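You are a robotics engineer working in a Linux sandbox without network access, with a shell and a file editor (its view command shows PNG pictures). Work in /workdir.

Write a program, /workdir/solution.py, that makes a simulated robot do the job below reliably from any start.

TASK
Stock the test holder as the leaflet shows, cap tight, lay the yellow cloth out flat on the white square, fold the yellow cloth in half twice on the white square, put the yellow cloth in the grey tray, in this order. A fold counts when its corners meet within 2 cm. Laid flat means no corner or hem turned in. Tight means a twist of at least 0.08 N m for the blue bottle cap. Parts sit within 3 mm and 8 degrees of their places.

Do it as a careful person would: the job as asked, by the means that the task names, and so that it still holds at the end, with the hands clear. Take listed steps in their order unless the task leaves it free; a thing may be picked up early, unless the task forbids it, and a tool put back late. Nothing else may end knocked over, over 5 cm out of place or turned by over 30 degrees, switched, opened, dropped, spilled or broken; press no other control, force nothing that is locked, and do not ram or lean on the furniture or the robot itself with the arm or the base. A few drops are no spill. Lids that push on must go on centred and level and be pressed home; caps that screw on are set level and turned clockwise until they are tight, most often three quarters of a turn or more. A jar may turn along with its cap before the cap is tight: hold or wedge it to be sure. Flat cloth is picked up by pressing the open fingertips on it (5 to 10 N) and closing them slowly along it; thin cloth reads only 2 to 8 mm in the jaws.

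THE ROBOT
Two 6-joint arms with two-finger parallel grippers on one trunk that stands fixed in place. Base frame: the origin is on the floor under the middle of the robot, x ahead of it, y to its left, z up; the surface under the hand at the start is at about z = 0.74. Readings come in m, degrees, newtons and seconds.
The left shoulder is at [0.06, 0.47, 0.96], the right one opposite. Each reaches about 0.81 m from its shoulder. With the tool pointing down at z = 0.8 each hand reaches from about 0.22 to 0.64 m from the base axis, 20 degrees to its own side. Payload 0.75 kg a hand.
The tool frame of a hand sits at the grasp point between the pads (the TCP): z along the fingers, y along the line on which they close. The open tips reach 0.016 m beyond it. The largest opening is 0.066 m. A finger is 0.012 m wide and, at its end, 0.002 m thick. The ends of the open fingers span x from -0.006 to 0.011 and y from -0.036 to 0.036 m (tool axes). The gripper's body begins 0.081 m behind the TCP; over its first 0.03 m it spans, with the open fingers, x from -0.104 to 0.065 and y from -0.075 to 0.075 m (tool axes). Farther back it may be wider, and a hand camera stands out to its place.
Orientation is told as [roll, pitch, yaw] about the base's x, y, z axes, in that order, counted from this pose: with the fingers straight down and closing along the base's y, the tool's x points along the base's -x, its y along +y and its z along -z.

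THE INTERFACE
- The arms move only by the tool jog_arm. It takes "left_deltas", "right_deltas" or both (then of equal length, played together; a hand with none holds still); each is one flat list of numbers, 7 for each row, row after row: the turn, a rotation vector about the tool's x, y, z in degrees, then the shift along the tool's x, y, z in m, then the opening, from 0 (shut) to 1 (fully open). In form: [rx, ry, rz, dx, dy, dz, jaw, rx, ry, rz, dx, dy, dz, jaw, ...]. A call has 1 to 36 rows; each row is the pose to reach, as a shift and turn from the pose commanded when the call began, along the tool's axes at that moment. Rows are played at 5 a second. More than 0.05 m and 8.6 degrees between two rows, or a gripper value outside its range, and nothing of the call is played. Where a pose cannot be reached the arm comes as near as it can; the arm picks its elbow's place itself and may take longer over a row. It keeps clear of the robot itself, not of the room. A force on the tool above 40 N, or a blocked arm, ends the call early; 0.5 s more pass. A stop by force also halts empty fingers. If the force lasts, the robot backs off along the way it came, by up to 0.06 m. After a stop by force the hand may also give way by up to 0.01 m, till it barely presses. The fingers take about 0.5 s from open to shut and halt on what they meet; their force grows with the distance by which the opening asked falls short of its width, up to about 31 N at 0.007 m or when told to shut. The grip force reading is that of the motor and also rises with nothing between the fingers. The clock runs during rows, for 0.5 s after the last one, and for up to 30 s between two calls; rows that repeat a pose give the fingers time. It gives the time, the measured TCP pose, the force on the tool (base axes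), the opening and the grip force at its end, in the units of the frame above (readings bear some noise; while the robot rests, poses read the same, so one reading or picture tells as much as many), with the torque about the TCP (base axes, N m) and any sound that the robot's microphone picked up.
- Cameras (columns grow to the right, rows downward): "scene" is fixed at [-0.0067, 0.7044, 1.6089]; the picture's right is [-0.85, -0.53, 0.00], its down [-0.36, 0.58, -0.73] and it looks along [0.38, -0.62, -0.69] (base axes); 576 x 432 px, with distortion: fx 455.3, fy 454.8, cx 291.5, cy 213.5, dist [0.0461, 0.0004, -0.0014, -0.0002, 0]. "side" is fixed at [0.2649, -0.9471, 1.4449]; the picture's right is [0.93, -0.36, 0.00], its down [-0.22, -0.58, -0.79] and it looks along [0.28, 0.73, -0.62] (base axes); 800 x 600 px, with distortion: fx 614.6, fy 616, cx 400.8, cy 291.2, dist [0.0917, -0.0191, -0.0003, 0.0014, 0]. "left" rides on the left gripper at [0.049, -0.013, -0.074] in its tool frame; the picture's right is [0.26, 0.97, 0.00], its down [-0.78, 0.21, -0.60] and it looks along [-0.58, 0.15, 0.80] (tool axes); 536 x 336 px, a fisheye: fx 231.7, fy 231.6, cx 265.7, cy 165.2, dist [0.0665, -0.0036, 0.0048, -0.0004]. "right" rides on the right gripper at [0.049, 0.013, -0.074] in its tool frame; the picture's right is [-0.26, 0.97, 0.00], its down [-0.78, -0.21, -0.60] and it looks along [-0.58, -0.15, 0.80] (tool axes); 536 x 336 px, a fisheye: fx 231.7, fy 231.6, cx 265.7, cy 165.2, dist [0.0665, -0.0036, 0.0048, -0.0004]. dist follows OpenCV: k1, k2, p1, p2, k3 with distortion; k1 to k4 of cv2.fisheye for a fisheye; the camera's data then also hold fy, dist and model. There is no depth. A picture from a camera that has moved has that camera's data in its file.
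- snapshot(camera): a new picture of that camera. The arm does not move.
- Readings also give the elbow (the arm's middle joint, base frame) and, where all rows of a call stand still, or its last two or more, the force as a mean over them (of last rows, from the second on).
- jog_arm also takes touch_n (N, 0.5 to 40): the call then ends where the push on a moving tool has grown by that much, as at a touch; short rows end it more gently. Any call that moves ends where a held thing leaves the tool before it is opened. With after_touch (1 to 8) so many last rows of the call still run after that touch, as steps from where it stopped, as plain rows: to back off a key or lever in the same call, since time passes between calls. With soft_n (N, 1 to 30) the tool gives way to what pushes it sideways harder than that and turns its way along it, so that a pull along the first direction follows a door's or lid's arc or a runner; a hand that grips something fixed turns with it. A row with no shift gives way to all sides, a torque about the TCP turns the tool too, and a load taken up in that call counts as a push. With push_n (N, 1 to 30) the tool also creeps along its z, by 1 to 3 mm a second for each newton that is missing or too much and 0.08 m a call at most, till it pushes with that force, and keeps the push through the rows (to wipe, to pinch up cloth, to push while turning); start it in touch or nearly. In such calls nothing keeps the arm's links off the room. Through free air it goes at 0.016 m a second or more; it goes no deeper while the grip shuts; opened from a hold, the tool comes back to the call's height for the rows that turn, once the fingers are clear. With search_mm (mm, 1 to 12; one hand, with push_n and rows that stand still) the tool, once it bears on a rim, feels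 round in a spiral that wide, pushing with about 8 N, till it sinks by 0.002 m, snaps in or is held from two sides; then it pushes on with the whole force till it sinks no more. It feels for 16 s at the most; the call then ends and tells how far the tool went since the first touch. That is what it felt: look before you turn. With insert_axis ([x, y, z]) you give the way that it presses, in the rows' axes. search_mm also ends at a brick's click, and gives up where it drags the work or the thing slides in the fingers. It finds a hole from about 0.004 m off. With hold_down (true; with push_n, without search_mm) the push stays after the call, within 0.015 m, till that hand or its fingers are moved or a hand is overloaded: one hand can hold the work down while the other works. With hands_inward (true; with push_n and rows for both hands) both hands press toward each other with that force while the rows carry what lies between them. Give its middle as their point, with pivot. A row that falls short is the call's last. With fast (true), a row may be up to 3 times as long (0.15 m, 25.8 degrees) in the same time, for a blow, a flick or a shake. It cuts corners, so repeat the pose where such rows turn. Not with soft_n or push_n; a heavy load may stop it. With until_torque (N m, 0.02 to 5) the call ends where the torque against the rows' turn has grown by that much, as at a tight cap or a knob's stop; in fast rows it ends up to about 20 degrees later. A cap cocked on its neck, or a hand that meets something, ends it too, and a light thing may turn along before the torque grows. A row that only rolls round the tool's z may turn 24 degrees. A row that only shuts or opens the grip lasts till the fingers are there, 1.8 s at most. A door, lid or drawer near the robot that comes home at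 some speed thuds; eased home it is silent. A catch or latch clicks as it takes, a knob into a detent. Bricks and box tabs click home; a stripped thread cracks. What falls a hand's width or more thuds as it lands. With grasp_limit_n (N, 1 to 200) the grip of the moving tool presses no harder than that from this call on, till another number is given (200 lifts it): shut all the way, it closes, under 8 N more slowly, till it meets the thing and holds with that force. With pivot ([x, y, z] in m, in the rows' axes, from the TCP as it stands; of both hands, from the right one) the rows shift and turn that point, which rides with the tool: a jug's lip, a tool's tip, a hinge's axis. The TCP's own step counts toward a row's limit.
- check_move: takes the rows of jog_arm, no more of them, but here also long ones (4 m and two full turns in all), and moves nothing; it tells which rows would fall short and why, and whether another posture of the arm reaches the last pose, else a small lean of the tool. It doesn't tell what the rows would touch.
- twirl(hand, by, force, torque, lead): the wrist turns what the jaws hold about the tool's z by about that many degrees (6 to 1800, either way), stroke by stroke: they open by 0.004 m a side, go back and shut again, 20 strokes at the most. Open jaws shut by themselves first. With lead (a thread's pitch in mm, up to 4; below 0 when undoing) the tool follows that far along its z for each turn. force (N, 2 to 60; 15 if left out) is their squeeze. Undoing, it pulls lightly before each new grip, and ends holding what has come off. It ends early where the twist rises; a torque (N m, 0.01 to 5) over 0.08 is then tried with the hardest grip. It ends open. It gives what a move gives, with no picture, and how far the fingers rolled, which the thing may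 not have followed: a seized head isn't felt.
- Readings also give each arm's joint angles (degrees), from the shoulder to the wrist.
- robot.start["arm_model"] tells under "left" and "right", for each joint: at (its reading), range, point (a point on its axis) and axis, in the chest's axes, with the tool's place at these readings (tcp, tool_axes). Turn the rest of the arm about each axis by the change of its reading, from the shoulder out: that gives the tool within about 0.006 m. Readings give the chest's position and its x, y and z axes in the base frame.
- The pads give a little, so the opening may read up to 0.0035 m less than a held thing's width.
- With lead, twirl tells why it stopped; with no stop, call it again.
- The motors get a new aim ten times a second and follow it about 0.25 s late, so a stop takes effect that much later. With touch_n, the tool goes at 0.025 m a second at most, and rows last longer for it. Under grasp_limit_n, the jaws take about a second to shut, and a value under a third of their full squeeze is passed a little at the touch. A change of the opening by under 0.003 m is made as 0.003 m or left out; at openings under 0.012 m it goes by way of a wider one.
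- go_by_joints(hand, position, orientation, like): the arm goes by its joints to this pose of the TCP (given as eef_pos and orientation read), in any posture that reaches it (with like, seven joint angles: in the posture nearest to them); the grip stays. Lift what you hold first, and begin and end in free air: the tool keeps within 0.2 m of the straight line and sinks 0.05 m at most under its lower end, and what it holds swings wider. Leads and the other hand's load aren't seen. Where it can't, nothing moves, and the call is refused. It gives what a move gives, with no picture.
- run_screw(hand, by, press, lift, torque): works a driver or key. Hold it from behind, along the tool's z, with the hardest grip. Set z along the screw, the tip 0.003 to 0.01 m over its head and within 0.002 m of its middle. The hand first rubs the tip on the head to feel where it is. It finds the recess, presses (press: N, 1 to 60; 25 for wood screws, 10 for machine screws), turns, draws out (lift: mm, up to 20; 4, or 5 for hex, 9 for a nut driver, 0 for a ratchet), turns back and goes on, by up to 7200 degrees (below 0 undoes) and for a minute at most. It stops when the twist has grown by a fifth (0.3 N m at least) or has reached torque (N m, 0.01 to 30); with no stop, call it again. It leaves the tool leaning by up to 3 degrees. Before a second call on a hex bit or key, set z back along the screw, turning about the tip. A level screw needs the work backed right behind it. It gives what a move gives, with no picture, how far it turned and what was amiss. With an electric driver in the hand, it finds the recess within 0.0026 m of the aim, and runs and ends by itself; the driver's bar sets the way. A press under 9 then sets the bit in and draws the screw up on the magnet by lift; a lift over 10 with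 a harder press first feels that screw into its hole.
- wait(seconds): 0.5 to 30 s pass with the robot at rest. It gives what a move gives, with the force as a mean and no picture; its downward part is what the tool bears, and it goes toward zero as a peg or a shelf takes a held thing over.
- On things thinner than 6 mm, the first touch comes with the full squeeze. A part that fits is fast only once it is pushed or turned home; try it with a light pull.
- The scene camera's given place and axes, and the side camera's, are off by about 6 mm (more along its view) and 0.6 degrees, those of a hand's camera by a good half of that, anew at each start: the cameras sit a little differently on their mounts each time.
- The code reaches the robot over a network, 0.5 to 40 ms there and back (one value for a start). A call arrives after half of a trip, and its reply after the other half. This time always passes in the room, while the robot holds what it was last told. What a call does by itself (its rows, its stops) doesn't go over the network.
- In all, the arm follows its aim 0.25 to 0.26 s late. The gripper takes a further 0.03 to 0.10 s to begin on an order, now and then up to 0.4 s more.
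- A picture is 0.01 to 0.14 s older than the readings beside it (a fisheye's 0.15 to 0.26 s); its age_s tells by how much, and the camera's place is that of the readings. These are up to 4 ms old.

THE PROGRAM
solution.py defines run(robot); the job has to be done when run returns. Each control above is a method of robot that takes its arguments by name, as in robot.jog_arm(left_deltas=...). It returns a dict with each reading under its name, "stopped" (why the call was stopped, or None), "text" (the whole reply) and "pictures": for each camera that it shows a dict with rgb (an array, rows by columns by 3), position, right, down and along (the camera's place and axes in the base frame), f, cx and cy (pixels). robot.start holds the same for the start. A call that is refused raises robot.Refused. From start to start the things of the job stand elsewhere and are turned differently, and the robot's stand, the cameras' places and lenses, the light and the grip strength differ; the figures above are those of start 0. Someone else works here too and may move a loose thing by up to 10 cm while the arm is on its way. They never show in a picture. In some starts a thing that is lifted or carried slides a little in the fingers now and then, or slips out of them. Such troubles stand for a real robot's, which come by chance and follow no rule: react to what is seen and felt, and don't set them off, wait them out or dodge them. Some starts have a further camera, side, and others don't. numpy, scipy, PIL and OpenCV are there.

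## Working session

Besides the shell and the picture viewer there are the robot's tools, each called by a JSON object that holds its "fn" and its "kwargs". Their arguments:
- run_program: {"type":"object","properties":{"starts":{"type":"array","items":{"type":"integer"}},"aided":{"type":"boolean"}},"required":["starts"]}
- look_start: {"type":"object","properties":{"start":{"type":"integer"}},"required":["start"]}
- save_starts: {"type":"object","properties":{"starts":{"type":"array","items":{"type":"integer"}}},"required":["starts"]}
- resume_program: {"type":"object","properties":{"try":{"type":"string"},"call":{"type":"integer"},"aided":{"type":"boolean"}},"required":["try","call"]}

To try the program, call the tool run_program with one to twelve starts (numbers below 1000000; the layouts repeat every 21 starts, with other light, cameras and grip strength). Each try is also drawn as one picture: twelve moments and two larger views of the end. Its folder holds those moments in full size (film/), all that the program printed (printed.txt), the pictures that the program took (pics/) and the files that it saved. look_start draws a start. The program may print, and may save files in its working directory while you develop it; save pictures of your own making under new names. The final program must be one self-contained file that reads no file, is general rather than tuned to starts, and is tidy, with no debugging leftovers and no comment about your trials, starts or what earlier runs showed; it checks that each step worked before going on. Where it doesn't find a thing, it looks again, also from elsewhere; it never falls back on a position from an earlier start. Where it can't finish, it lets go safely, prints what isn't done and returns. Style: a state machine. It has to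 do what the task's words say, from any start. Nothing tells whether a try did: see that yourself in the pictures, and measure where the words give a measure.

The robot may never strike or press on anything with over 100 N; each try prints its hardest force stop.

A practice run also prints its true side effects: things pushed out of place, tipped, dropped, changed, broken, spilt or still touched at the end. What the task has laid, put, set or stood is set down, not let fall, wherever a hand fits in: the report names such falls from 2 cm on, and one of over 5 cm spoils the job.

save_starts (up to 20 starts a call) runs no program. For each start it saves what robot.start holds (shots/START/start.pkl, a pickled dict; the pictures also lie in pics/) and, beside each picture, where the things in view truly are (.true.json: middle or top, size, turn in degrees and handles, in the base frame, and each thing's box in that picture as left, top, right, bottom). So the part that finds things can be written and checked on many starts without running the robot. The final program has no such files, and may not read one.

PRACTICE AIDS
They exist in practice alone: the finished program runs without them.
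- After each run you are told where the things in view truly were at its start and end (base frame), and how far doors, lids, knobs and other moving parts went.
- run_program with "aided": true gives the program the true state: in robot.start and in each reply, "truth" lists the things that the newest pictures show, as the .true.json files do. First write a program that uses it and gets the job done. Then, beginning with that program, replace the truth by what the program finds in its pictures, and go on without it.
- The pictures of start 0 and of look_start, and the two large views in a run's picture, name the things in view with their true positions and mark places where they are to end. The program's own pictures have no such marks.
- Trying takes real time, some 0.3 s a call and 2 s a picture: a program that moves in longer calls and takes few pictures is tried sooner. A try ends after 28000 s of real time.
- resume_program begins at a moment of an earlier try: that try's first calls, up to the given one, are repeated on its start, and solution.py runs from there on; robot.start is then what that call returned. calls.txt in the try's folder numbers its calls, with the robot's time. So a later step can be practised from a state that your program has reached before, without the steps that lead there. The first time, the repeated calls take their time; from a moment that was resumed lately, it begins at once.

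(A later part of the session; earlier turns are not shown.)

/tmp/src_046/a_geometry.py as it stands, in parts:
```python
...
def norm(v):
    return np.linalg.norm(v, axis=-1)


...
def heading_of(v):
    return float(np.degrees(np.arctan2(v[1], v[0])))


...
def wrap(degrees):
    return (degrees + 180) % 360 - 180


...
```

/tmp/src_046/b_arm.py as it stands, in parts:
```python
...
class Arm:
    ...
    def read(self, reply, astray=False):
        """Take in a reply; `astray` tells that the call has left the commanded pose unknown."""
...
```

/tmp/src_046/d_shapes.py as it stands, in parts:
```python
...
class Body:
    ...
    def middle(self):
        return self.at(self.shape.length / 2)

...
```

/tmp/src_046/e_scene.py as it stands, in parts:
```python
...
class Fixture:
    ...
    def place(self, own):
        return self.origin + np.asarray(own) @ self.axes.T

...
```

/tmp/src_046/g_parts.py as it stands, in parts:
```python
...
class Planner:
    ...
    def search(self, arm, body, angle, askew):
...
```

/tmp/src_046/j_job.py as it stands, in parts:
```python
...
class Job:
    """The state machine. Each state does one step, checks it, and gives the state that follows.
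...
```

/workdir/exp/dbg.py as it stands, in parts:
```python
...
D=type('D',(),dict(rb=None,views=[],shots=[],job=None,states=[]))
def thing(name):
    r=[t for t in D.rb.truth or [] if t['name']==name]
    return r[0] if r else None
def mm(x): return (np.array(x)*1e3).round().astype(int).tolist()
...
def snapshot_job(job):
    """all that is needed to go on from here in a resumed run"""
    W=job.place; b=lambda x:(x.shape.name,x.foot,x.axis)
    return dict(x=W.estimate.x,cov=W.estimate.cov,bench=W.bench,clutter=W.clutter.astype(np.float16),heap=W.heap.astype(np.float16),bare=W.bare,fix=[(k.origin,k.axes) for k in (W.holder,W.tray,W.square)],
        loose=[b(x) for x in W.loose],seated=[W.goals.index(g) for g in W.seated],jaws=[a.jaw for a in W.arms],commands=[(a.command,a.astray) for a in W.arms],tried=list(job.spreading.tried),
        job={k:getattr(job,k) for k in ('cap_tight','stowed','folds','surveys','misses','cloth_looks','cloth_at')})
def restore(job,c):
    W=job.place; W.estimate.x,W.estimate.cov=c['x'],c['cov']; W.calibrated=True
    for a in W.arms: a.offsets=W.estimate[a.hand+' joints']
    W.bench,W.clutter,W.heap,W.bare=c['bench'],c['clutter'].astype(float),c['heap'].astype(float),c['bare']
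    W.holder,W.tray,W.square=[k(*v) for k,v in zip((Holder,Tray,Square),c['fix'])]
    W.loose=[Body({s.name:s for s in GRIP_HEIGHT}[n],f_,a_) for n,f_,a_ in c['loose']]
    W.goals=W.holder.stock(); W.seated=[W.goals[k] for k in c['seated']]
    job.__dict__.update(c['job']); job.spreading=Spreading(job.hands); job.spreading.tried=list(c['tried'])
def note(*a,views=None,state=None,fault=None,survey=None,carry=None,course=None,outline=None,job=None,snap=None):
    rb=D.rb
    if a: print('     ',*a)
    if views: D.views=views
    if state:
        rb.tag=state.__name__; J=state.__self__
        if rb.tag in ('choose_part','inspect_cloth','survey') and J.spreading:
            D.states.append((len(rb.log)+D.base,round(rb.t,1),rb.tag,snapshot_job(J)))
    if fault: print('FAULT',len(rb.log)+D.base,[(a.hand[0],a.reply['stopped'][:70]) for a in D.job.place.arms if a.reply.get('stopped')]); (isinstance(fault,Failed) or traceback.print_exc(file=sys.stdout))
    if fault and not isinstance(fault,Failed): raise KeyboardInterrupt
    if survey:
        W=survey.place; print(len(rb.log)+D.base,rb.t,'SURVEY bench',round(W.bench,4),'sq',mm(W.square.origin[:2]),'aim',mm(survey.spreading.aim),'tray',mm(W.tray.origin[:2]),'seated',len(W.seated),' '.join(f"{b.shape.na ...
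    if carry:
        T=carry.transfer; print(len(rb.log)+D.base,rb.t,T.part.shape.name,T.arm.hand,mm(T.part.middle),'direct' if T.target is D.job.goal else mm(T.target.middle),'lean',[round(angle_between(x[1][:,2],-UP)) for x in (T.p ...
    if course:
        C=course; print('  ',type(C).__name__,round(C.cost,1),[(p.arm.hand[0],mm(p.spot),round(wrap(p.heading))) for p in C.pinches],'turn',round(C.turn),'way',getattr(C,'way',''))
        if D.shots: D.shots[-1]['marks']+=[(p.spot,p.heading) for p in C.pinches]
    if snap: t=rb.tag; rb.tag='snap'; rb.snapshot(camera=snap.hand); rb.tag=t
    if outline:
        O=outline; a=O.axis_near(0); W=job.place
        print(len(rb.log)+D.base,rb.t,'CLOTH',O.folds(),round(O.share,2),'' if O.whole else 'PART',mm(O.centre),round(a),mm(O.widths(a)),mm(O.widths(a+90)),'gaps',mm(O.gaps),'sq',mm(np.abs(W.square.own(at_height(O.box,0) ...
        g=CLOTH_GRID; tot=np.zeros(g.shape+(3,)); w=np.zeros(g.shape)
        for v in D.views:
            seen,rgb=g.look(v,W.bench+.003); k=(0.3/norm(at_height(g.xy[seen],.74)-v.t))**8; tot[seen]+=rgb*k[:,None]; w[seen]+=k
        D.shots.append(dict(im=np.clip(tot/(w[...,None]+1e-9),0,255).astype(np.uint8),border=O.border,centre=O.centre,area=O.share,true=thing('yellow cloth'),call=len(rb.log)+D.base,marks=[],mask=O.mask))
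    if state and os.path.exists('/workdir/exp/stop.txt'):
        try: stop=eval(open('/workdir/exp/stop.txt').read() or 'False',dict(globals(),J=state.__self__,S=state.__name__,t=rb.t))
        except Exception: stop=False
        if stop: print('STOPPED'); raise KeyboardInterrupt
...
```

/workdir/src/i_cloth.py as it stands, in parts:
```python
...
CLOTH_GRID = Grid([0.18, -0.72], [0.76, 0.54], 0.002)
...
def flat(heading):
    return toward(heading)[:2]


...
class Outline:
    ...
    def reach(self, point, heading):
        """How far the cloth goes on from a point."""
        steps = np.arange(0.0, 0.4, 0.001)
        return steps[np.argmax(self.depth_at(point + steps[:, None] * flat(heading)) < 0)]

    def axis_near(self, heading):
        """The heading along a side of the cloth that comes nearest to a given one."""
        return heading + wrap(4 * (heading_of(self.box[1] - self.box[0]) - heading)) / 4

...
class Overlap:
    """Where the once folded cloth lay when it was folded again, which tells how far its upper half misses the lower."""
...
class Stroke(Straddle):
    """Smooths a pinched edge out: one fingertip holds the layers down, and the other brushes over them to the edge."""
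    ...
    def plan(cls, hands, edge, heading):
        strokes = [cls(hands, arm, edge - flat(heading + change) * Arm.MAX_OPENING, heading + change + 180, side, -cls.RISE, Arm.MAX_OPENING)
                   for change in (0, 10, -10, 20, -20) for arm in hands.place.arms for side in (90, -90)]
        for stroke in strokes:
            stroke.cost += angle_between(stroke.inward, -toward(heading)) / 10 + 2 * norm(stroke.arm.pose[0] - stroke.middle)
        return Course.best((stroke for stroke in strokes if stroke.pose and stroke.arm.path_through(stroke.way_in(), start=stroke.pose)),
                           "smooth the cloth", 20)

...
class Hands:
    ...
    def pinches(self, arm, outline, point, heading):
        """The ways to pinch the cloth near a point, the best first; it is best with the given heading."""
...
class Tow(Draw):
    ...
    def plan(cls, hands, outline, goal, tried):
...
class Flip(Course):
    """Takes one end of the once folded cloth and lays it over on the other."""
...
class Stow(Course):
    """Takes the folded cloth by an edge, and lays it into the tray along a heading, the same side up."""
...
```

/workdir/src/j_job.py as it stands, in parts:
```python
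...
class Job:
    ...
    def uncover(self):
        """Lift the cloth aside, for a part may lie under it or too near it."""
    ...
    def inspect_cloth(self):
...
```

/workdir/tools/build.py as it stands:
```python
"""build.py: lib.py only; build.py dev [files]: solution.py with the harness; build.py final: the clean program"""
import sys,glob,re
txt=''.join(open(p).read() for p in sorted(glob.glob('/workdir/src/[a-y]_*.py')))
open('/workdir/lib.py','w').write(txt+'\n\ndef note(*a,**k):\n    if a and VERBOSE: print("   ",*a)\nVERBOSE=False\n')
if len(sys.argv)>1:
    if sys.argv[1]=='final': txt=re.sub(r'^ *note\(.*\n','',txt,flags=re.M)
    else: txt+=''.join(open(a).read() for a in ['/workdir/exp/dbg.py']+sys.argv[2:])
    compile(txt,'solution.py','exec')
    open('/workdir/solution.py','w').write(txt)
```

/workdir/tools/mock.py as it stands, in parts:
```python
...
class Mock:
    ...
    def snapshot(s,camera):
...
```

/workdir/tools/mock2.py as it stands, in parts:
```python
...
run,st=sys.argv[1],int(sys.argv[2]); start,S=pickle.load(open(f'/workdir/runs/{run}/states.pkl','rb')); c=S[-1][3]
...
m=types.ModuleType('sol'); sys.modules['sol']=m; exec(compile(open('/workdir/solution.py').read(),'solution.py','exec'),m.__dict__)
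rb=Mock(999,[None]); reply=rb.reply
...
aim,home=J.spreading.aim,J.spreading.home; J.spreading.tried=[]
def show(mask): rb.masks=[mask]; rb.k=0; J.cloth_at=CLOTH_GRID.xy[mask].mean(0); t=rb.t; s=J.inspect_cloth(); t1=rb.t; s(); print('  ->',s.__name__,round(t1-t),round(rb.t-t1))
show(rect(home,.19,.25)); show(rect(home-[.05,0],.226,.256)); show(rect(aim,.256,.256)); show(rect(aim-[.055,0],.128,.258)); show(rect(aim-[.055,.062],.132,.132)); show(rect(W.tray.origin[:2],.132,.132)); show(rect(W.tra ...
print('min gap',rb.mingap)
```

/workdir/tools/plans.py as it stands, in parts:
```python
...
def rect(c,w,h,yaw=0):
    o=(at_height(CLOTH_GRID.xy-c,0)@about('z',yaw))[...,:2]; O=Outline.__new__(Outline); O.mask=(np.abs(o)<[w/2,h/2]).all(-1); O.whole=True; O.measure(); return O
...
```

```bash
cd /workdir; cat src/j_job.py
```

```text
# ---------------------------------------------------------------- the job

class Job:
    """The state machine. Each state does one step, checks it, and gives the state that follows.

    survey -> choose_part -> pick_up -> (drag | set_down | seat | put_cap_on -> tighten_cap) -> check_part -> choose_part ...
    -> inspect_cloth -> (spread | fold | fold_again -> smooth | match_corners | stow) -> inspect_cloth ... -> check_holder -> finish

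    A fault in any state leads to recover, and from there to a new look at the bench or at the cloth.
    """

    MOST_SURVEYS, MOST_CLOTH_LOOKS = 12, 40
    SURVEY_SHIFTS = np.array([[0.0, 0.0, 0.0], [-0.02, 0.04, 0.01], [0.01, -0.04, 0.02]])

    def __init__(self, robot):
        self.place = Workplace(robot)
        self.hands = Hands(self.place)
        self.goal = self.carry = self.spreading = self.outline = self.overlap = self.cloth_at = None
        self.cap_tight = self.stowed = False
        self.folds = -1
        self.surveys = self.misses = self.nudges = self.cloth_looks = 0

    def run(self):
        state = self.survey
        while state:
            note(state=state)
            try:
                state = state()
            except Exception as fault:
                print(f"{state.__name__.replace('_', ' ')}: {fault}")
                note(fault=fault)
                state = self.recover

    def open_goals(self):
        return [goal for goal in self.place.goals if goal not in self.place.seated or goal.shape is CAP and not self.cap_tight]

    @property
    def stocked(self):
        return bool(self.place.goals) and not self.open_goals()

    # ---- the holder

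    def survey(self):
        place = self.place
        if self.surveys == self.MOST_SURVEYS:
            return self.finish
        self.surveys += 1
        views = place.look_round(self.SURVEY_SHIFTS[(self.surveys - 1) % len(self.SURVEY_SHIFTS)])
        if not place.calibrated:
            place.calibrate(views)
        place.find_fixtures(views)
        place.take_stock(views)
        self.cap_tight &= place.goals[1] in place.seated
        self.spreading = self.spreading or Spreading(self.hands)
        if place.heap.any():
            self.cloth_at = np.median(BENCH_GRID.xy[place.heap > 0], axis=0)
        note(survey=self)
        return self.choose_part

    def choose_part(self):
        """Plan the next carry for the first part of the leaflet that is not yet in its place."""
        place = self.place
        if self.stocked:
            return self.inspect_cloth
        self.goal = goal = self.open_goals()[0]
        if goal in place.seated:
            place.seated.remove(goal)
            place.loose.append(Body(CAP, goal.at(0.002)))
        parts = sorted((part for part in place.loose if part.shape is goal.shape), key=lambda part: norm(part.middle - goal.foot))
        for roomy, part in itertools.product((True, False), parts):
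            with contextlib.suppress(Failed):
                self.carry = Carry(place, Planner(place, part, goal, roomy).next_transfer())
                note(carry=self.carry)
                return self.pick_up
        self.misses += 1
        print(f"the {goal.shape.name} is " + ("out of reach" if parts else "not to be seen"))
        return self.survey if self.misses % 2 else self.uncover

    def uncover(self):
        """Lift the cloth aside, for a part may lie under it or too near it."""
        place, outline = self.place, self.hands.find(self.cloth_spots(), 0.003)
        spots = [self.spreading.home + [x, y] for x in (-0.07, 0.0) for y in (-0.1, -0.05, 0.0, 0.05, 0.1)]
        things = [outline.centre, place.tray.origin[:2]] + [part.middle[:2] for part in place.loose]
        self.cloth_at = max(spots, key=lambda spot: norm(np.array(things) - spot).min())
        Lift.plan(self.hands, outline, self.cloth_at).run()
        return self.survey

    def pick_up(self):
        transfer = self.carry.transfer
        self.carry.pick_up()
        self.misses = 0
        if self.carry.way_nearer() is not None:
            return self.drag
        if transfer.target is not self.goal:
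            return self.set_down
        if self.goal.shape is not CAP:
            return self.seat
        return self.tighten_cap if norm(transfer.part.foot - self.goal.foot) < 0.003 else self.put_cap_on

    def drag(self):
        self.carry.drag(self.carry.way_nearer())
        return self.survey

    def set_down(self):
        self.carry.set_down()
        return self.choose_part

    def seat(self):
        self.carry.seat()
        return self.check_part

    def put_cap_on(self):
        self.carry.set_on_bottle()
        return self.tighten_cap

    def tighten_cap(self):
        self.carry.held = None
        self.cap_tight = Capping(self.place, self.carry.arm).tighten()
        self.carry.let_go()
        return self.check_part

    def check_part(self):
        if not self.place.sits([self.place.look(self.carry.arm)], self.goal):
            raise Moved(f"the {self.goal.shape.name} is not seen in its place")
        self.place.seated.append(self.goal)
        if self.goal.shape is CAP and not self.cap_tight:
            raise Failed("the cap is not tight yet")
        return self.choose_part

    # ---- the cloth

    def cloth_spots(self):
        square, tray = self.place.square.origin[:2], self.place.tray.origin[:2]
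        return [spot for spot in (self.cloth_at, (square + tray) / 2, square, tray) if spot is not None]

    def inspect_cloth(self):
        place = self.place
        if self.cloth_looks == self.MOST_CLOTH_LOOKS:
            return self.finish
        self.cloth_looks += 1
        place.heap[:] = 0.0
        self.outline = outline = self.hands.find(self.cloth_spots(), 0.003 + 0.002 * (max(self.folds, 0) + bool(self.overlap)))
        self.cloth_at = outline.centre
        note(outline=outline, job=self)
        return self.match_corners if self.overlap else self.judge_cloth

    def judge_cloth(self):
        """Each fold counts only if the stage before it was seen on the square."""
        place, folds, hems = self.place, self.outline.folds(self.spreading.lenient), self.hands.point(self.outline.border)
        on_square = np.abs(place.square.own(hems)[:, :2]).max() < Square.HALF + (0.012 if folds else 0.007)
        if folds == self.folds == 2:
            self.stowed = np.abs(place.tray.own(hems)[:, :2]).max() < Tray.HALF + 0.006
            return self.check_holder if self.stowed else self.stow
        self.stowed = False
        if folds is not None and folds <= self.folds + 1 and on_square:
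            self.folds = folds
            return (self.fold, self.fold_again, self.stow)[folds]
        self.folds = -1
        return self.spread

    def spread(self):
        self.cloth_at = self.spreading.step(self.outline)
        return self.inspect_cloth

    def fold(self):
        return self.follow(lambda: Fold.first(self.hands, self.outline, self.spreading.aim), self.outline.centre - [0.05, 0.0])

    def fold_again(self):
        self.overlap, self.nudges = Overlap(self.outline), 0
        return self.follow(lambda: Flip.plan(self.hands, self.outline), self.outline.centre - [0.0, 0.06], self.smooth)

    def smooth(self):
        overlap = self.overlap
        for aside in (Flip.OFF_MIDDLE, 0.045):
            with contextlib.suppress(NoWay):
                Stroke.plan(self.hands, overlap.end + flat(overlap.along + 90) * aside, overlap.along).run()
        return self.inspect_cloth

    def match_corners(self):
        """Slide the upper half until its corners lie on those of the lower."""
        overlap, miss = self.overlap, self.overlap.miss(self.outline)
        if self.outline.share < 0.38 and norm(miss) > 0.007 + 0.0015 * self.nudges:
            if self.nudges < 4 and norm(miss) < 0.06:
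                self.nudges += 1
                spot = overlap.point - flat(overlap.along + 90) * 0.01 + miss / 2
                return self.follow(lambda: Course.best(Slide.between(self.hands, spot, spot - miss), "match the corners", 1), self.cloth_at)
            self.folds = -1
        self.overlap = None
        return self.judge_cloth

    def stow(self):
        self.place.find_tray()
        return self.follow(lambda: Stow.plan(self.hands, self.outline), self.place.tray.origin[:2])

    def follow(self, plan, end, then=None):
        """Run a course with the cloth; where there is none from how it lies, it is laid out anew."""
        try:
            course = plan()
        except NoWay as fault:
            print(fault)
            self.folds, self.overlap = -1, None
            return self.spread
        note(course=course)
        course.run()
        self.cloth_at = end
        return then or self.inspect_cloth

    # ---- the end

    def check_holder(self):
        place = self.place
        views = place.look_at(place.holder.origin)
        place.seated = [goal for goal in place.goals if place.sits(views, goal)]
        return self.finish if self.stocked else self.survey

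    def put_down(self):
        if self.carry and self.carry.held:
                self.carry.put_back()
            self.carry.held = None
        for arm in self.place.arms:
                self.place.free(arm)

    def recover(self):
        self.put_down()
        return self.inspect_cloth if self.stocked else self.survey

    def finish(self):
        self.put_down()
            self.place.park_both()
        steps = {"stock the test holder": self.place.goals and len(self.place.seated) == len(self.place.goals),
                 "tighten the cap": self.cap_tight, "lay the cloth out flat": self.folds >= 0,
                 "fold the cloth twice": self.folds == 2, "put the cloth in the tray": self.stowed}
        left = [step for step, done in steps.items() if not done]
        print("Not done: " + ", ".join(left) if left else "The job is done.")


def run(robot):
    Job(robot).run()
```

```bash
cd /workdir; cat src/b_arm.py; cat tools/mock.py
```

```text
# ---------------------------------------------------------------- arms

# A finger at some places along the tool's z: its span in x, and its inner and outer face beyond the opening.
FINGER = 0.001 * np.array([[-80, -24, 24, 7.0, 26.0], [-52, -28, 29, 6.5, 26.0], [-36, -21, 20, 5.0, 23.5],
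                           [10, -2.5, 9, 0.5, 4.0], [16, -0.5, 8, 0.0, 2.0]]).T


HAND_BALLS = 0.001 * np.array([[3, 0, 0, 25], [0, 0, -45, 45], [0, -50, -90, 36], [0, 50, -90, 36], [0, 0, -100, 45],
                               [48, 0, -85, 32], [-80, 0, -105, 38], [-80, 0, -135, 38]])


def finger_distance(X, opening):
    """Roughly how far points, in tool axes, lie from the fingers."""
    x, y, z = X[..., 0], np.abs(X[..., 1]) - opening / 2, X[..., 2]
    low, high, inner, outer = (np.interp(z, FINGER[0], column) for column in FINGER[1:])
    return np.maximum.reduce([low - x, x - high, inner - y, y - outer, z - FINGER[0, -1]])


def hand_points(opening):
    """Points all over a hand, in tool axes, and the room that each should keep."""
    fingers = [[x, side * (y + opening / 2), z] for z in (0.016, 0.01, 0.002, -0.008, -0.02, -0.036, -0.052, -0.07)
               for low, high, *faces in [[np.interp(z, FINGER[0], column) for column in FINGER[1:]]]
               for x in np.linspace(low, high, 4) for y in faces for side in (-1, 1)]
    blocks = [((-25, 25), range(-75, 76, 25), (-78, -103)), ((40, 65), (-25, 0, 25), (-80, -100)),
              ((-108, -85, -60), (-28, 0, 28), (-98, -140)), ((-38, 0, 38), (-38, 0, 38), (-140, -200))]
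    body = 0.001 * np.array([point for block in blocks for point in itertools.product(*block)])
    return np.vstack([fingers, body]), np.r_[np.zeros(len(fingers)), np.full(len(body), 0.008)]


class Chain:
    """The kinematics of one arm, as its motors tell them."""

    USED = [0, 1, 3, 4, 5, 6]
    MASSES = np.array([0.79, 0.32, 0.41, 0.12, 0.6])

    def __init__(self, model, chest, chest_axes):
        self.zero = np.radians(np.array(model["at"])[self.USED])
        self.limits = np.radians(np.array(model["range"])[self.USED])
        self.points = np.array(model["point"])[self.USED] @ chest_axes + chest
        self.axes = unit(np.array(model["axis"])[self.USED] @ chest_axes)
        self.tcp = np.array(model["tcp"]) @ chest_axes + chest
        self.tool = nearest_rotation((np.array(model["tool_axes"]) @ chest_axes).T)
        self.shoulder = self.points[1]

    def frames(self, q):
        R, t, axes, points = np.eye(3), np.zeros(3), np.empty((6, 3)), np.empty((6, 3))
        for j in range(6):
            axes[j], points[j] = R @ self.axes[j], R @ self.points[j] + t
            R = R @ rotation(self.axes[j] * (q[j] - self.zero[j]))
            t = points[j] - R @ self.points[j]
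        return R @ self.tcp + t, R @ self.tool, axes, points

    def pose(self, q):
        return self.frames(q)[:2]

    def jacobian(self, q, point=None):
        p, _, axes, points = self.frames(q)
        return np.vstack([np.cross(axes, (p if point is None else point) - points).T, axes.T])

    def posture(self, p, R):
        """Joint angles with the elbow up and the wrist bent down that come near a pose."""
        wrist = p - R[:, 2] * norm(self.tcp - self.points[4])
        span = wrist - self.shoulder
        upper, fore = self.points[2] - self.shoulder, self.points[4] - self.points[2]
        a, b, c = norm(upper), norm(fore), norm(span)
        if not abs(a - b) + 0.1 < c < a + b - 0.002:
            return None
        out = unit(at_height(upper + fore, 0.0))
        slope = lambda v: np.arctan2(v[2], v @ out)
        upper_slope = np.arcsin(span[2] / c) + np.arccos((a * a + c * c - b * b) / (2 * a * c))
        fore_slope = np.arcsin(span[2] / c) - np.arccos((b * b + c * c - a * a) / (2 * b * c))
        q = self.zero.copy()
        q[0] += np.radians(wrap(heading_of(span) - heading_of(out))) * np.sign(self.axes[0, 2])
        q[1] += slope(upper) - upper_slope
        q[2] += slope(fore) - fore_slope - (slope(upper) - upper_slope)
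        q[3:] = 0.0
        _, straight, axes, _ = self.frames(q)
        forward, across = straight[:, 2], axes[4]
        bend = np.cross(forward, R[:, 2])
        q[4] = np.arctan2(norm(bend), forward @ R[:, 2])
        q[3] = np.arctan2(np.cross(across, bend) @ axes[3], across @ bend)
        _, unrolled, axes, _ = self.frames(q)
        q[5] = np.arctan2(np.cross(unrolled[:, 0], R[:, 0]) @ axes[5], unrolled[:, 0] @ R[:, 0])
        return q

    def weight_torque(self, q):
        _, R, axes, points = self.frames(q)
        middles = np.vstack([(points[1:5] + points[2:6]) / 2, points[5] + R @ [-0.015, 0.0, 0.01]])
        return np.array([axes[j] @ np.cross(middles[j - 1:] - points[j], -9.81 * UP).T @ self.MASSES[j - 1:]
                         for j in (1, 2)])


class Arm:
    """One arm. Poses are true poses: the calibrated joint offsets, sag and friction are allowed for."""

    STEP, STEP_DEGREES = 0.04, 7.5
    MAX_OPENING = 0.066
    GIVE = np.radians([0.55, 0.3, 0.25, 1.2, 1.2, 5.7])

    def __init__(self, robot, hand):
        start = robot.start
        self.robot, self.hand = robot, hand
        self.chain = Chain(start["arm_model"][hand], np.array(start["chest position"]), np.array(start["chest axes"]))
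        self.offsets = np.zeros(6)
        self.jaw = 1.0
        self.read(start, astray=True)

    def read(self, reply, astray=False):
        """Take in a reply; `astray` tells that the call has left the commanded pose unknown."""
        self.reply = reply
        self.opening, self.squeeze = reply[self.hand + "_opening"], reply[self.hand + "_gripper_force"]
        self.force = np.array(reply.get(self.hand + "_mean force", reply[self.hand + "_wrist_force"]))
        q = np.radians(np.array(reply[self.hand + "_joint angles"])[Chain.USED])
        p, R = self.chain.pose(q)
        weights = np.array([1, 1, 1, 0.15, 0.15, 0.15])
        J = self.chain.jacobian(q) * weights[:, None]
        miss = np.r_[reply[self.hand + "_eef_pos"] - p, turn_of(from_angles(reply[self.hand + "_orientation"]) @ R.T)] * weights
        self.q = q + np.linalg.solve(J.T @ J + 0.15 ** 2 * np.eye(6), J.T @ miss)
        if astray or reply.get("stopped"):
            self.command, self.astray = self.q - self.lag(self.q, 0), True

    def check_stop(self):
        """A call may end because something left the fingers; any other stop is a fault."""
        if self.reply["stopped"] and "left the tool" not in self.reply["stopped"]:
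            raise Failed(f"an arm was {self.reply['stopped']}")

    @property
    def pose(self):
        return self.chain.pose(self.q + self.offsets)

    def joints_for(self, p, R, margin=3.0):
        """Motor angles for a true pose, or None where it is out of reach."""
        q = self.chain.posture(np.asarray(p, float), R)
        if q is None:
            return None
        q = q - self.offsets
        low, high = np.maximum(self.chain.limits[:, 0], np.radians([-180, -180, 11, -123, 7, -180])), self.chain.limits[:, 1]
        return q if min((q - low).min(), (high - q).min(), np.radians(123) - q[3]) > np.radians(margin) else None

    def strain(self, q):
        """A cost for postures near the ends of the arm's range."""
        elbow, twist, bend, roll = np.abs(np.degrees(q[2:]))
        return ramp(elbow, 45, 14) + ramp(bend, 30, 10) + 0.4 * ramp(twist, 20, 120) + 0.3 * ramp(roll, 0, 180) ** 2

    def bulk(self, q):
        """Balls that cover the arm from the elbow on: their middles and radii."""
        p, R, _, joints = self.chain.frames(q + self.offsets)
        links = np.vstack([np.linspace(joints[2], joints[4], 9), np.linspace(joints[4], p - R[:, 2] * 0.13, 4)])
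        return np.vstack([p + HAND_BALLS[:, :3] @ R.T, links]), np.r_[HAND_BALLS[:, 3], np.full(len(links), 0.05)]

    def gap_to(self, other, q, other_q):
        """The room between two arms at some motor angles."""
        (mine, my_radii), (theirs, their_radii) = self.bulk(q), other.bulk(other_q)
        return (norm(mine[:, None] - theirs) - my_radii[:, None] - their_radii).min()

    def heading_to(self, point):
        return heading_of(np.asarray(point)[:2] - self.chain.shoulder[:2])

    def distance_to(self, point):
        return norm(np.asarray(point)[..., :2] - self.chain.shoulder[:2])

    def lag(self, q, direction):
        """How far the joints rest from their command after moving in a direction (-1 to 1 for each)."""
        shoulder, elbow = self.chain.weight_torque(q)
        sag = np.array([0.0, 0.171 * shoulder, 0.163 * elbow, 0.0, 0.03, 0.0])
        friction = np.array([0.26, 0.101 * abs(shoulder), 0.40, 0.10, 0.08, 0.32])
        return np.radians(sag - friction * direction)

    def commands_for(self, path):
        """Joint commands that lead along a path of motor angles."""
        commands, before, middle = [], self.q, self.lag(self.q, 0)
        direction = np.clip((self.q - self.command - middle) / (self.lag(self.q, 1) - middle), -1, 1)
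        for q in path:
            direction = np.clip(direction + (q - before) / np.radians(0.06), -1, 1)
            commands.append(q - self.lag(q, direction))
            before = q
        return commands

    def command_to_push(self, q, force):
        """The joint command with which the tool, held up at some motor angles, pushes with a force."""
        torque = np.asarray(force) @ self.chain.jacobian(q)[:3]
        return q - self.lag(q, np.clip(torque / 0.3, -1, 1)) + self.GIVE * torque

    def swing(self, q):
        """Go by the joints, through free air; the commanded pose is known afterwards."""
        command = q - self.lag(q, np.clip((q - self.q) / np.radians(0.06), -1, 1))
        p, R = self.chain.pose(command)
        try:
            reply = self.robot.go_by_joints(hand=self.hand, position=p.tolist(), orientation=to_angles(R).tolist(),
                                            like=np.insert(np.degrees(command), 2, 0.0).tolist())
        except self.robot.Refused as refusal:
            raise Failed(f"the {self.hand} arm finds no way ({refusal})")
        self.command, self.astray = command, False
        self.read(reply)

    def rows_for(self, commands, jaws):
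        p0, R0 = self.chain.pose(self.command)
        rows = []
        for command, jaw in zip(commands, jaws):
            p, R = self.chain.pose(command)
            rows += [*np.degrees(turn_of(R0.T @ R)), *(R0.T @ (p - p0)), jaw]
        return [round(float(v), 6) for v in rows]

    def rows_needed(self, poses, step, start=None):
        """How many rows each straight line through some poses takes."""
        poses = [start or self.pose] + list(poses)
        return [int(np.ceil(max(norm(p1 - p0) / step, np.degrees(norm(turn_of(R1 @ R0.T))) / self.STEP_DEGREES, 1e-6)))
                for (p0, R0), (p1, R1) in zip(poses, poses[1:])]

    def path_through(self, poses, counts=None, start=None):
        """Motor angles along straight lines through true poses, or None where one is out of reach."""
        counts = self.rows_needed(poses, self.STEP, start) if counts is None else counts
        path = [self.joints_for(*between(first, second, (k + 1) / count), margin=-2.0)
                for first, second, count in zip([start or self.pose] + list(poses), poses, counts) for k in range(count)]
        if any(q is None for q in path) or np.abs(np.diff([path[0]] + path, axis=0)).max() > 0.6:
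            return None
        return path

    def move(self, poses, **options):
        return move({self: poses}, **options)

    def shift(self, vector, **options):
        p, R = self.pose
        return self.move([(p + vector, R)], **options)

    def bear(self, q, force):
        """Push with a force on what holds the tool up at some motor angles; without force, come to rest there."""
        return play({self: [self.command_to_push(q, force)]})

    def roll(self, degrees):
        """Turn the last joint alone, clockwise as seen from the wrist. Gives the twist that it then reads."""
        count = int(np.ceil(abs(degrees) / 20))
        commands = [self.command + np.eye(6)[5] * np.radians(degrees) * (k + 1) / count for k in range(count)]
        reply = self.robot.jog_arm(**{self.hand + "_deltas": self.rows_for(commands, [self.jaw] * count)})
        self.command = commands[-1]
        self.read(reply)
        return -np.array(reply[self.hand + "_torque"]) @ self.pose[1][:, 2]

    def aim(self, own, goal, within=0.0004):
        """Bring a point that rides with the tool over a goal, by the wrist alone, whose joints stick least."""
        for _ in range(3):
            p, R = self.pose
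            miss = (goal - p - R @ own)[:2]
            if norm(miss) < within:
                break
            J = self.chain.jacobian(self.q + self.offsets, p + R @ own)[:2, 3:5]
            change = np.zeros(6)
            change[3:5] = np.linalg.solve(J.T @ J + 0.015 ** 2 * np.eye(2), J.T @ miss)
            slack = self.commands_for([self.q + change])[0] - self.command
            play({self: [self.command + np.where(change * slack > change ** 2, slack, change) * (change != 0)]})

    def grip(self, opening, rows=1, **options):
        """Set the fingers to an opening in metres, evenly over some rows."""
        jaws = np.linspace(self.jaw, np.clip(opening / self.MAX_OPENING, 0, 1), rows + 1)[1:]
        deltas = [v for jaw in jaws for v in [0.0] * 6 + [float(jaw)]]
        self.jaw = float(jaws[-1])
        self.read(self.robot.jog_arm(**{self.hand + "_deltas": deltas}, **options), astray="push_n" in options)

    def press(self, force, rows=3, **options):
        """Creep straight down until the tool pushes with a force."""
        self.grip(self.jaw * self.MAX_OPENING, rows, push_n=force, **options)

    def pause(self, seconds=0.5):
        self.read(self.robot.wait(seconds=seconds))


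def play(commands, opening=None, **options):
    """Run joint commands of one arm, or of both side by side; tells whether nothing stopped them."""
    arms = list(commands)
    given = np.array([[arm.command] + list(commands[arm]) for arm in arms]).swapaxes(0, 1)
    rows = []
    for before, after in zip(given, given[1:]):
        count = max(arm.rows_needed([arm.chain.pose(b)], 0.045, arm.chain.pose(a))[0] for arm, a, b in zip(arms, before, after))
        rows += [before + (after - before) * (k + 1) / count for k in range(count)]
    jaws = [np.linspace(arm.jaw, arm.jaw if opening is None else min(opening / arm.MAX_OPENING, 1), len(rows) + 1)[1:] for arm in arms]
    for k in range(0, len(rows), 36):
        part = np.array(rows[k:k + 36])
        reply = arms[0].robot.jog_arm(**{arm.hand + "_deltas": arm.rows_for(part[:, n], jaws[n][k:k + 36])
                                         for n, arm in enumerate(arms)}, **options)
        for n, arm in enumerate(arms):
            arm.command, arm.jaw = part[-1, n], float(jaws[n][k:k + 36][-1])
            arm.read(reply, astray="push_n" in options)
        if reply["stopped"]:
            return False
    return True


def move(ways, step=Arm.STEP, rest=0, force=np.zeros(3), **options):
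    """Lead one hand, or both side by side, along straight lines through true poses, maybe pushing with a force."""
    counts = np.max([arm.rows_needed(poses, step) for arm, poses in ways.items()], axis=0)
    commands = {}
    for arm, poses in ways.items():
        path = arm.path_through(poses, counts)
        if path is None:
            raise Failed(f"the {arm.hand} hand has no straight way to {np.round(poses[-1][0], 3)}")
        commands[arm] = [command + arm.GIVE * (force @ arm.chain.jacobian(command)[:3])
                         for command in arm.commands_for(path + path[-1:] * rest)]
    return play(commands, **options)

"""dry run of solution.py on a kinematic mock: mock.py start [shots spec ...]"""
import sys,os,pickle,copy,types,numpy as np,cv2
sys.path.insert(0,'/workdir'); import lib; from lib import *
class Refused(Exception): pass
class Mock:
    Refused=Refused
    def __init__(s,st,masks):
        c=pickle.load(open(f'/workdir/cal/w{st}.pkl','rb')); s.start=c['start']; s.bench=c['bench']; s.t=0; s.masks=masks; s.k=0; s.shut=False
        s.E=Estimate(); s.A={h:Arm(s,h) for h in HANDS}; s.C={h:Camera(s.A[h],s.start['pictures'][h],s.E) for h in HANDS}; s.E.x=c['x'][:24].copy()
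        for h in HANDS: s.A[h].offsets=s.E[h+' joints']
        s.cmd={h:s.A[h].q.copy() for h in HANDS}; s.jaw={h:1.0 for h in HANDS}; s.mingap=1
    def reply(s):
        r=dict(t=round(s.t,1),stopped=None,text='',pictures={})
        for h,a in s.A.items():
            q=s.cmd[h]+a.lag(s.cmd[h],0); p,R=a.chain.pose(q+a.offsets); low=s.bench-(p+R@[0.004,0,0.016])[2]
            if low>0: q=a.joints_for(p+UP*low,R,margin=-20)
            a.q=q; p,R=a.chain.pose(q); r.update({h+'_eef_pos':p,h+'_orientation':to_angles(R),h+'_joint angles':np.insert(np.degrees(q),2,0),h+'_opening':max(s.jaw[h]*.066,.002),h+'_gripper_force':20*(s.jaw[h]==0),h+'_wrist_force':[0,0,0],h+'_torque':[0,0,0]})
        return r
    def ik(s,h,p,R):
        q=s.A[h].chain.posture(p,R); assert q is not None,('unreachable',h,p); return q
    def jog_arm(s,**kw):
        for h in HANDS:
            if h+'_deltas' in kw:
                d=np.reshape(kw[h+'_deltas'],(-1,7)); assert len(d)<=36; e=np.diff(np.vstack([np.zeros(7),d]),axis=0); assert norm(e[:,3:6]).max()<=0.05,e
                p,R=s.A[h].chain.pose(s.cmd[h]); s.cmd[h]=s.ik(h,p+R@d[-1,3:6],R@rotation(np.radians(d[-1,:3])))
                if s.jaw[h]==0 and d[-1,6]>0: s.shut=True
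                s.jaw[h]=d[-1,6]
        s.t+=0.5+0.2*len(d); r=s.reply(); s.mingap=min(s.mingap,Arm.gap_to(*s.A.values(),*[a.q for a in s.A.values()])); return r
    def go_by_joints(s,hand,position,orientation,like): s.cmd[hand]=s.ik(hand,np.array(position),from_angles(orientation)); s.t+=2; return s.reply()
    def wait(s,seconds): s.t+=seconds; return s.reply()
    def snapshot(s,camera):
        r=s.reply()
        if s.shut: s.k=min(s.k+1,len(s.masks)-1); s.shut=False
        if camera in HANDS:
            a,c=s.A[camera],s.C[camera]; p,R=a.chain.pose(a.q); pic=dict(s.start['pictures'][camera]); M=R@c.told[0]
            pic.update(position=p+R@c.told[1],right=M[:,0],down=M[:,1],along=M[:,2]); v=View(c,pic)
            rays=v.rays(np.stack(np.meshgrid(np.arange(536),np.arange(336)),-1)); X=v.t+rays*((s.bench-v.t[2])/np.minimum(rays[...,2:],-1e-3))
            m=CLOTH_GRID.read(s.masks[s.k],X)[...,None]; pic['rgb']=(m*[200,165,35]+(1-m)*[72,128,92]).astype(np.uint8); r['pictures']={camera:pic}
        return r
def rect(c,w,h,yaw=0):
    o=(at_height(CLOTH_GRID.xy-c,0)@about('z',yaw))[...,:2]; return (np.abs(o)<[w/2,h/2]).all(-1)
def shots(run): return [np.pad(x["mask"],((CLOTH_GRID.shape[0]-len(x["mask"]),0),(0,0))) for x in pickle.load(open(f"/workdir/runs/{run}/shots.pkl","rb"))]
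if __name__=='__main__':
    st=int(sys.argv[1]); masks=eval(sys.argv[2]); d=f'/tmp/mock/start{st}'; os.makedirs(d,exist_ok=True); os.chdir(d)
    m=types.ModuleType('sol'); sys.modules['sol']=m; exec(compile(open('/workdir/solution.py').read(),'solution.py','exec'),m.__dict__)
    rb=Mock(st,masks); out=sys.stdout; m.run(rb); sys.stdout=out; print(open('out.txt').read().replace('\n    true None','')); print('min gap',rb.mingap)
```

```bash
cd /workdir; sed -i "s/'CLOTH',O.folds(),/'CLOTH',O.folds(False),/" exp/dbg.py
python3 - <<'E'
import re
s=open('/workdir/exp/dbg.py').read()
s=s.replace("tried=list(job.spreading.tried),","tried=list(job.spreading.tried),sp={k:getattr(job.spreading,k) for k in ('steps','slides','was_flat')},overlap=job.overlap and dict(job.overlap.__dict__),")
s=s.replace("'cloth_looks','cloth_at')","'cloth_looks','cloth_at','nudges')")
s=s.replace("job.spreading.tried=list(c['tried'])","job.spreading.tried=list(c['tried']); job.spreading.__dict__.update(c.get('sp',{}))\n    if c.get('overlap'): job.overlap=Overlap.__new__(Overlap); job.overlap.__dict__.update(c['overlap'])")
open('/workdir/exp/dbg.py','w').write(s)
E
cat > exp/x2.py <<'E'

# ---- batch experiment
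ST=int(re.search(r'start(\d+)',os.getcwd()).group(1)) if 'start' in os.getcwd() else 0; T0=time.time()
CLOTH_ONLY={38:'6n',41:'9n',59:'9s',62:'6s',89:'9n',47:'6n',68:'6s',26:'9s',80:'9n',83:'6n'}; VAR={**CLOTH_ONLY,29:'9n',22:'6n'}.get(ST,'6n')
Stroke.RISE=int(VAR[0])/1e3; Flip.SHORT={'n':0,'s':0.015}[VAR[1]]
def minutes(): return (time.time()-T0)/60
if ST in CLOTH_ONLY:
    def _choose(self):
        W=self.place; W.loose=[b for b in W.loose if b.middle[1]<-0.17 or b.middle[0]>0.66]; return self.inspect_cloth
    _choose.__name__='choose_part'; Job.choose_part=_choose; Job.stocked=property(lambda s:bool(s.place.goals))
def _check(self):
    print('STOWED',round(minutes(),1)); O=self.outline; h=O.axis_near(-90); ref.update(o=O.centre+flat(h)*O.reach(O.centre,h),w=flat(h))
    for aside in (0,0.03):
        try: Stroke.plan(self.hands,ref['o']+flat(h+90)*aside,h).run()
        except NoWay: print('no tray stroke')
    self.inspect_cloth(); return None
_check.__name__='check_holder'; Job.check_holder=_check
ref=dict(o=np.zeros(2),w=flat(0))
def rel(label,arms):
    origin,way=ref['o'],ref['w']; rb=D.rb; t=rb.tag; rb.tag='snap '+label
    for a in arms[::-1]: rb.snapshot(camera=a.hand)
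    rb.tag=t; c=thing('yellow cloth'); a=arms[0]; H=D.job.hands
    if not c: print('    ',label,'no truth'); return
    C=np.array(c['own_corners']); n=np.array([-way[1],way[0]]); f=lambda X:mm([(X[:2]-origin)@way,(X[:2]-origin)@n,X[2]-.74])
    print('    ',label,len(rb.log),'top',mm(c['top_z']-.74),'corners',*[f(x) for x in C],'max',mm(max(norm(x-y) for x in C for y in C)))
def after(cls,name,label,arm,before=None):
    old=getattr(cls,name)
    def new(self,*a):
        if before: before(self,*a)
        r=old(self,*a)
        if label(self,*a): rel(label(self,*a),[arm(self)])
        return r
    setattr(cls,name,new)
first=lambda s:s.pinches[0].arm
def _f(s): print('   VAR',VAR,round(minutes(),1),'length',mm(D.job.overlap.length)); ref.update(o=D.job.overlap.end,w=flat(D.job.overlap.along))
after(Flip,'run',lambda s:'released',first,_f)
after(Stroke,'run',lambda s:'stroke '+s.arm.hand[0]+str(round(wrap(heading_of(-s.inward)))),lambda s:s.arm)
after(Slide,'run',lambda s:D.job.overlap and 'nudged '+str(mm([(s.end-s.here)@ref['w'],(s.end-s.here)@[-ref['w'][1],ref['w'][0]]])),first)
after(Stow,'follow',lambda s,st,*a:'carried' if st is s.carry else 'rise' if st[0] is s.rise[1] else None,first)
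after(Stow,'run',lambda s:'left',first,lambda s:ref.update(o=s.hands.place.tray.origin[:2],w=flat(-90)))
E
echo "J.surveys>=6 or S=='spread' and minutes()>30 or minutes()>42" > exp/stop.txt
python3 - <<'E'
s=open('/workdir/tools/mock2.py').read()
a=s.index("def show(mask)"); 
s=s[:a]+'''def show(mask):
    rb.masks=[mask]; rb.k=0; J.cloth_at=CLOTH_GRID.xy[mask].mean(0); s=J.inspect_cloth
    while True:
        t=rb.t; n=s(); print('  ->',s.__name__,round(rb.t-t)); s=n
        if s is None or s.__name__=='inspect_cloth': break
m.Stow.ALL_LAYERS=0
show(rect(home,.19,.25)); show(rect(home-[.05,0],.226,.256)); show(rect(home,.256,.256)); show(rect(aim,.256,.256)); show(rect(aim-[.055,0],.128,.258)); show(rect(aim-[.055,.077],.132,.135)); show(rect(aim-[.055,.06],.132,.138)); show(rect(aim-[.055,.067],.13,.124)); show(rect(W.tray.origin[:2],.132,.132)); J.cloth_at=W.tray.origin[:2]; J.uncover()
print('min gap',rb.mingap)
'''
open('/workdir/tools/mock2.py','w').write(s)
E
python3 tools/build.py dev exp/x2.py; ls runs | tail -24; time python3 tools/mock2.py 045_start13 34 2>&1 | grep -v "true open" | cut -c1-170
```

```text
045_start0
045_start1
045_start10
045_start11
045_start13
045_start15
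045_start16
045_start18
045_start2
045_start20
045_start6
045_start8
046_start22
046_start23
046_start29
046_start34
046_start38
046_start39
046_start41
046_start42
046_start51
046_start59
046_start62
046_start89
12 10.0 CLOTH None 0.73  [449, 24] 0 [190, 190, 190] [244, 244, 244] gaps [0, 0, 0, 0] sq 187 tray 602 
  -> inspect_cloth 10
  -> judge_cloth 0
   Lay 0.5 [('l', [386, 136], -90), ('r', [386, -88], 90)] turn 0 way [-1.  0.]
      took 0.046 [('l', 0.002), ('r', 0.002)]
      stretch 0.225 0.328 0.002 0.002
  -> spread 29
44 48.6 CLOTH None 0.89  [399, 25] 0 [226, 226, 226] [250, 250, 250] gaps [0, 0, 0, 0] sq 189 tray 605 
  -> inspect_cloth 10
  -> judge_cloth 0
   Lay 0.5 [('l', [318, 140], -90), ('r', [318, -90], 90)] turn 0 way [-1.  0.]
      took 0.046 [('l', 0.002), ('r', 0.002)]
      stretch 0.231 0.334 0.002 0.002
  -> spread 29
76 87.8 CLOTH 0 1.01  [448, 25] 0 [256, 256, 256] [250, 250, 250] gaps [0, 0, 2, 2] sq 189 tray 609 
  -> inspect_cloth 10
  -> judge_cloth 0
   Slide 0.2 [('l', [336, 134], -51)] turn 0 way 
      pressed [-6.802  7.164 -0.008]
      short [ 8.824 -6.286  0.   ]
  -> spread 8
94 106.4 CLOTH 0 1.01  [438, 85] 0 [256, 256, 256] [250, 250, 250] gaps [0, 0, 0, 0] sq 129 tray 667 
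  -> inspect_cloth 10
  -> judge_cloth 0
   Fold 0.5 [('l', [438, 198], -90), ('r', [438, -28], 90)] turn 0 way [-1.  0.]
      took 0.046 [('l', 0.002), ('r', 0.002)]
  -> fold 19
116 135.2 CLOTH 1 0.5  [384, 84] 0 [128, 128, 128] [252, 252, 252] gaps [0, 0, 0, 0] sq 131 tray 663 
  -> inspect_cloth 10
  -> judge_cloth 0
   Flip 0.2 [('l', [396, 170], 0)] turn 0 way 
   VAR 6n 0.2 length 252
      shut [-12.193   1.848  -0.017] 0.002 20
     released 127 top 10 corners [-42, 16, 0] [-42, 16, 0] [-42, 16, 0] [-42, 16, 0] max 0
  -> fold_again 19
      pressed [-7.404  7.99  -0.019]
      stroked [-6.624  9.772 -0.002]
     stroke l-90 133 top 10 corners [-42, 16, 0] [-42, 16, 0] [-42, 16, 0] [-42, 16, 0] max 0
      pressed [-7.823  8.39  -0.017]
      stroked [-6.995 10.07  -0.001]
     stroke l-90 139 top 10 corners [-42, 16, 0] [-42, 16, 0] [-42, 16, 0] [-42, 16, 0] max 0
  -> smooth 18
151 183.2 CLOTH 2 0.25  [382, 9] 0 [131, 131, 131] [119, 121, 121] gaps [0, 0, 2, 2] sq 141 tray 523 
  -> inspect_cloth 11
      edges [ 10.   0. -11.   4.]
   Slide 0.2 [('r', [402, -7], 54)] turn 0 way 
      pressed [-7.037 -8.553 -0.013]
      short [ 5.591 -1.931  0.   ]
     nudged [-10, 4] 158 top 10 corners [-42, 16, 0] [-42, 16, 0] [-42, 16, 0] [-42, 16, 0] max 0
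  -> match_corners 8
170 202.0 CLOTH 2 0.25  [382, 24] 0 [132, 132, 132] [123, 123, 123] gaps [2, 2, 0, 2] sq 127 tray 541 
  -> inspect_cloth 10
      edges [-4.  0.  9.  4.]
   Slide 0.2 [('r', [402, 7], 54)] turn 0 way 
      pressed [-6.921 -8.697 -0.013]
      short [-3.17  12.266  0.   ]
     nudged [18, 4] 177 top 10 corners [-42, 16, 0] [-42, 16, 0] [-42, 16, 0] [-42, 16, 0] max 0
  -> match_corners 8
189 220.6 CLOTH None 0.23  [381, 18] 0 [129, 129, 129] [111, 110, 109] gaps [2, 2, 0, 2] sq 129 tray 527 
  -> inspect_cloth 10
      edges [-2. -2. -5.  4.]
  -> match_corners 0
  -> judge_cloth 0
   Tow 1.0 [('l', [420, 46], -44)] turn -43 way [0.997 0.081]
      took 0.046 [('l', 0.002)]
  -> spread 19
208 248.6 CLOTH 2 0.27  [362, -455] 0 [132, 132, 132] [134, 134, 134] gaps [0, 0, 0, 0] sq 611 tray 69 
  -> inspect_cloth 9
  -> judge_cloth 0
   Lift -1.2 [('r', [362, -456], 3)] turn 0 way 
      took 0.046 [('r', 0.002)]
  -> spread 20
      took 0.046 [('r', 0.002)]
min gap 0.01741752709264563
real	0m21.039s
user	0m20.561s
sys	0m0.496s
```

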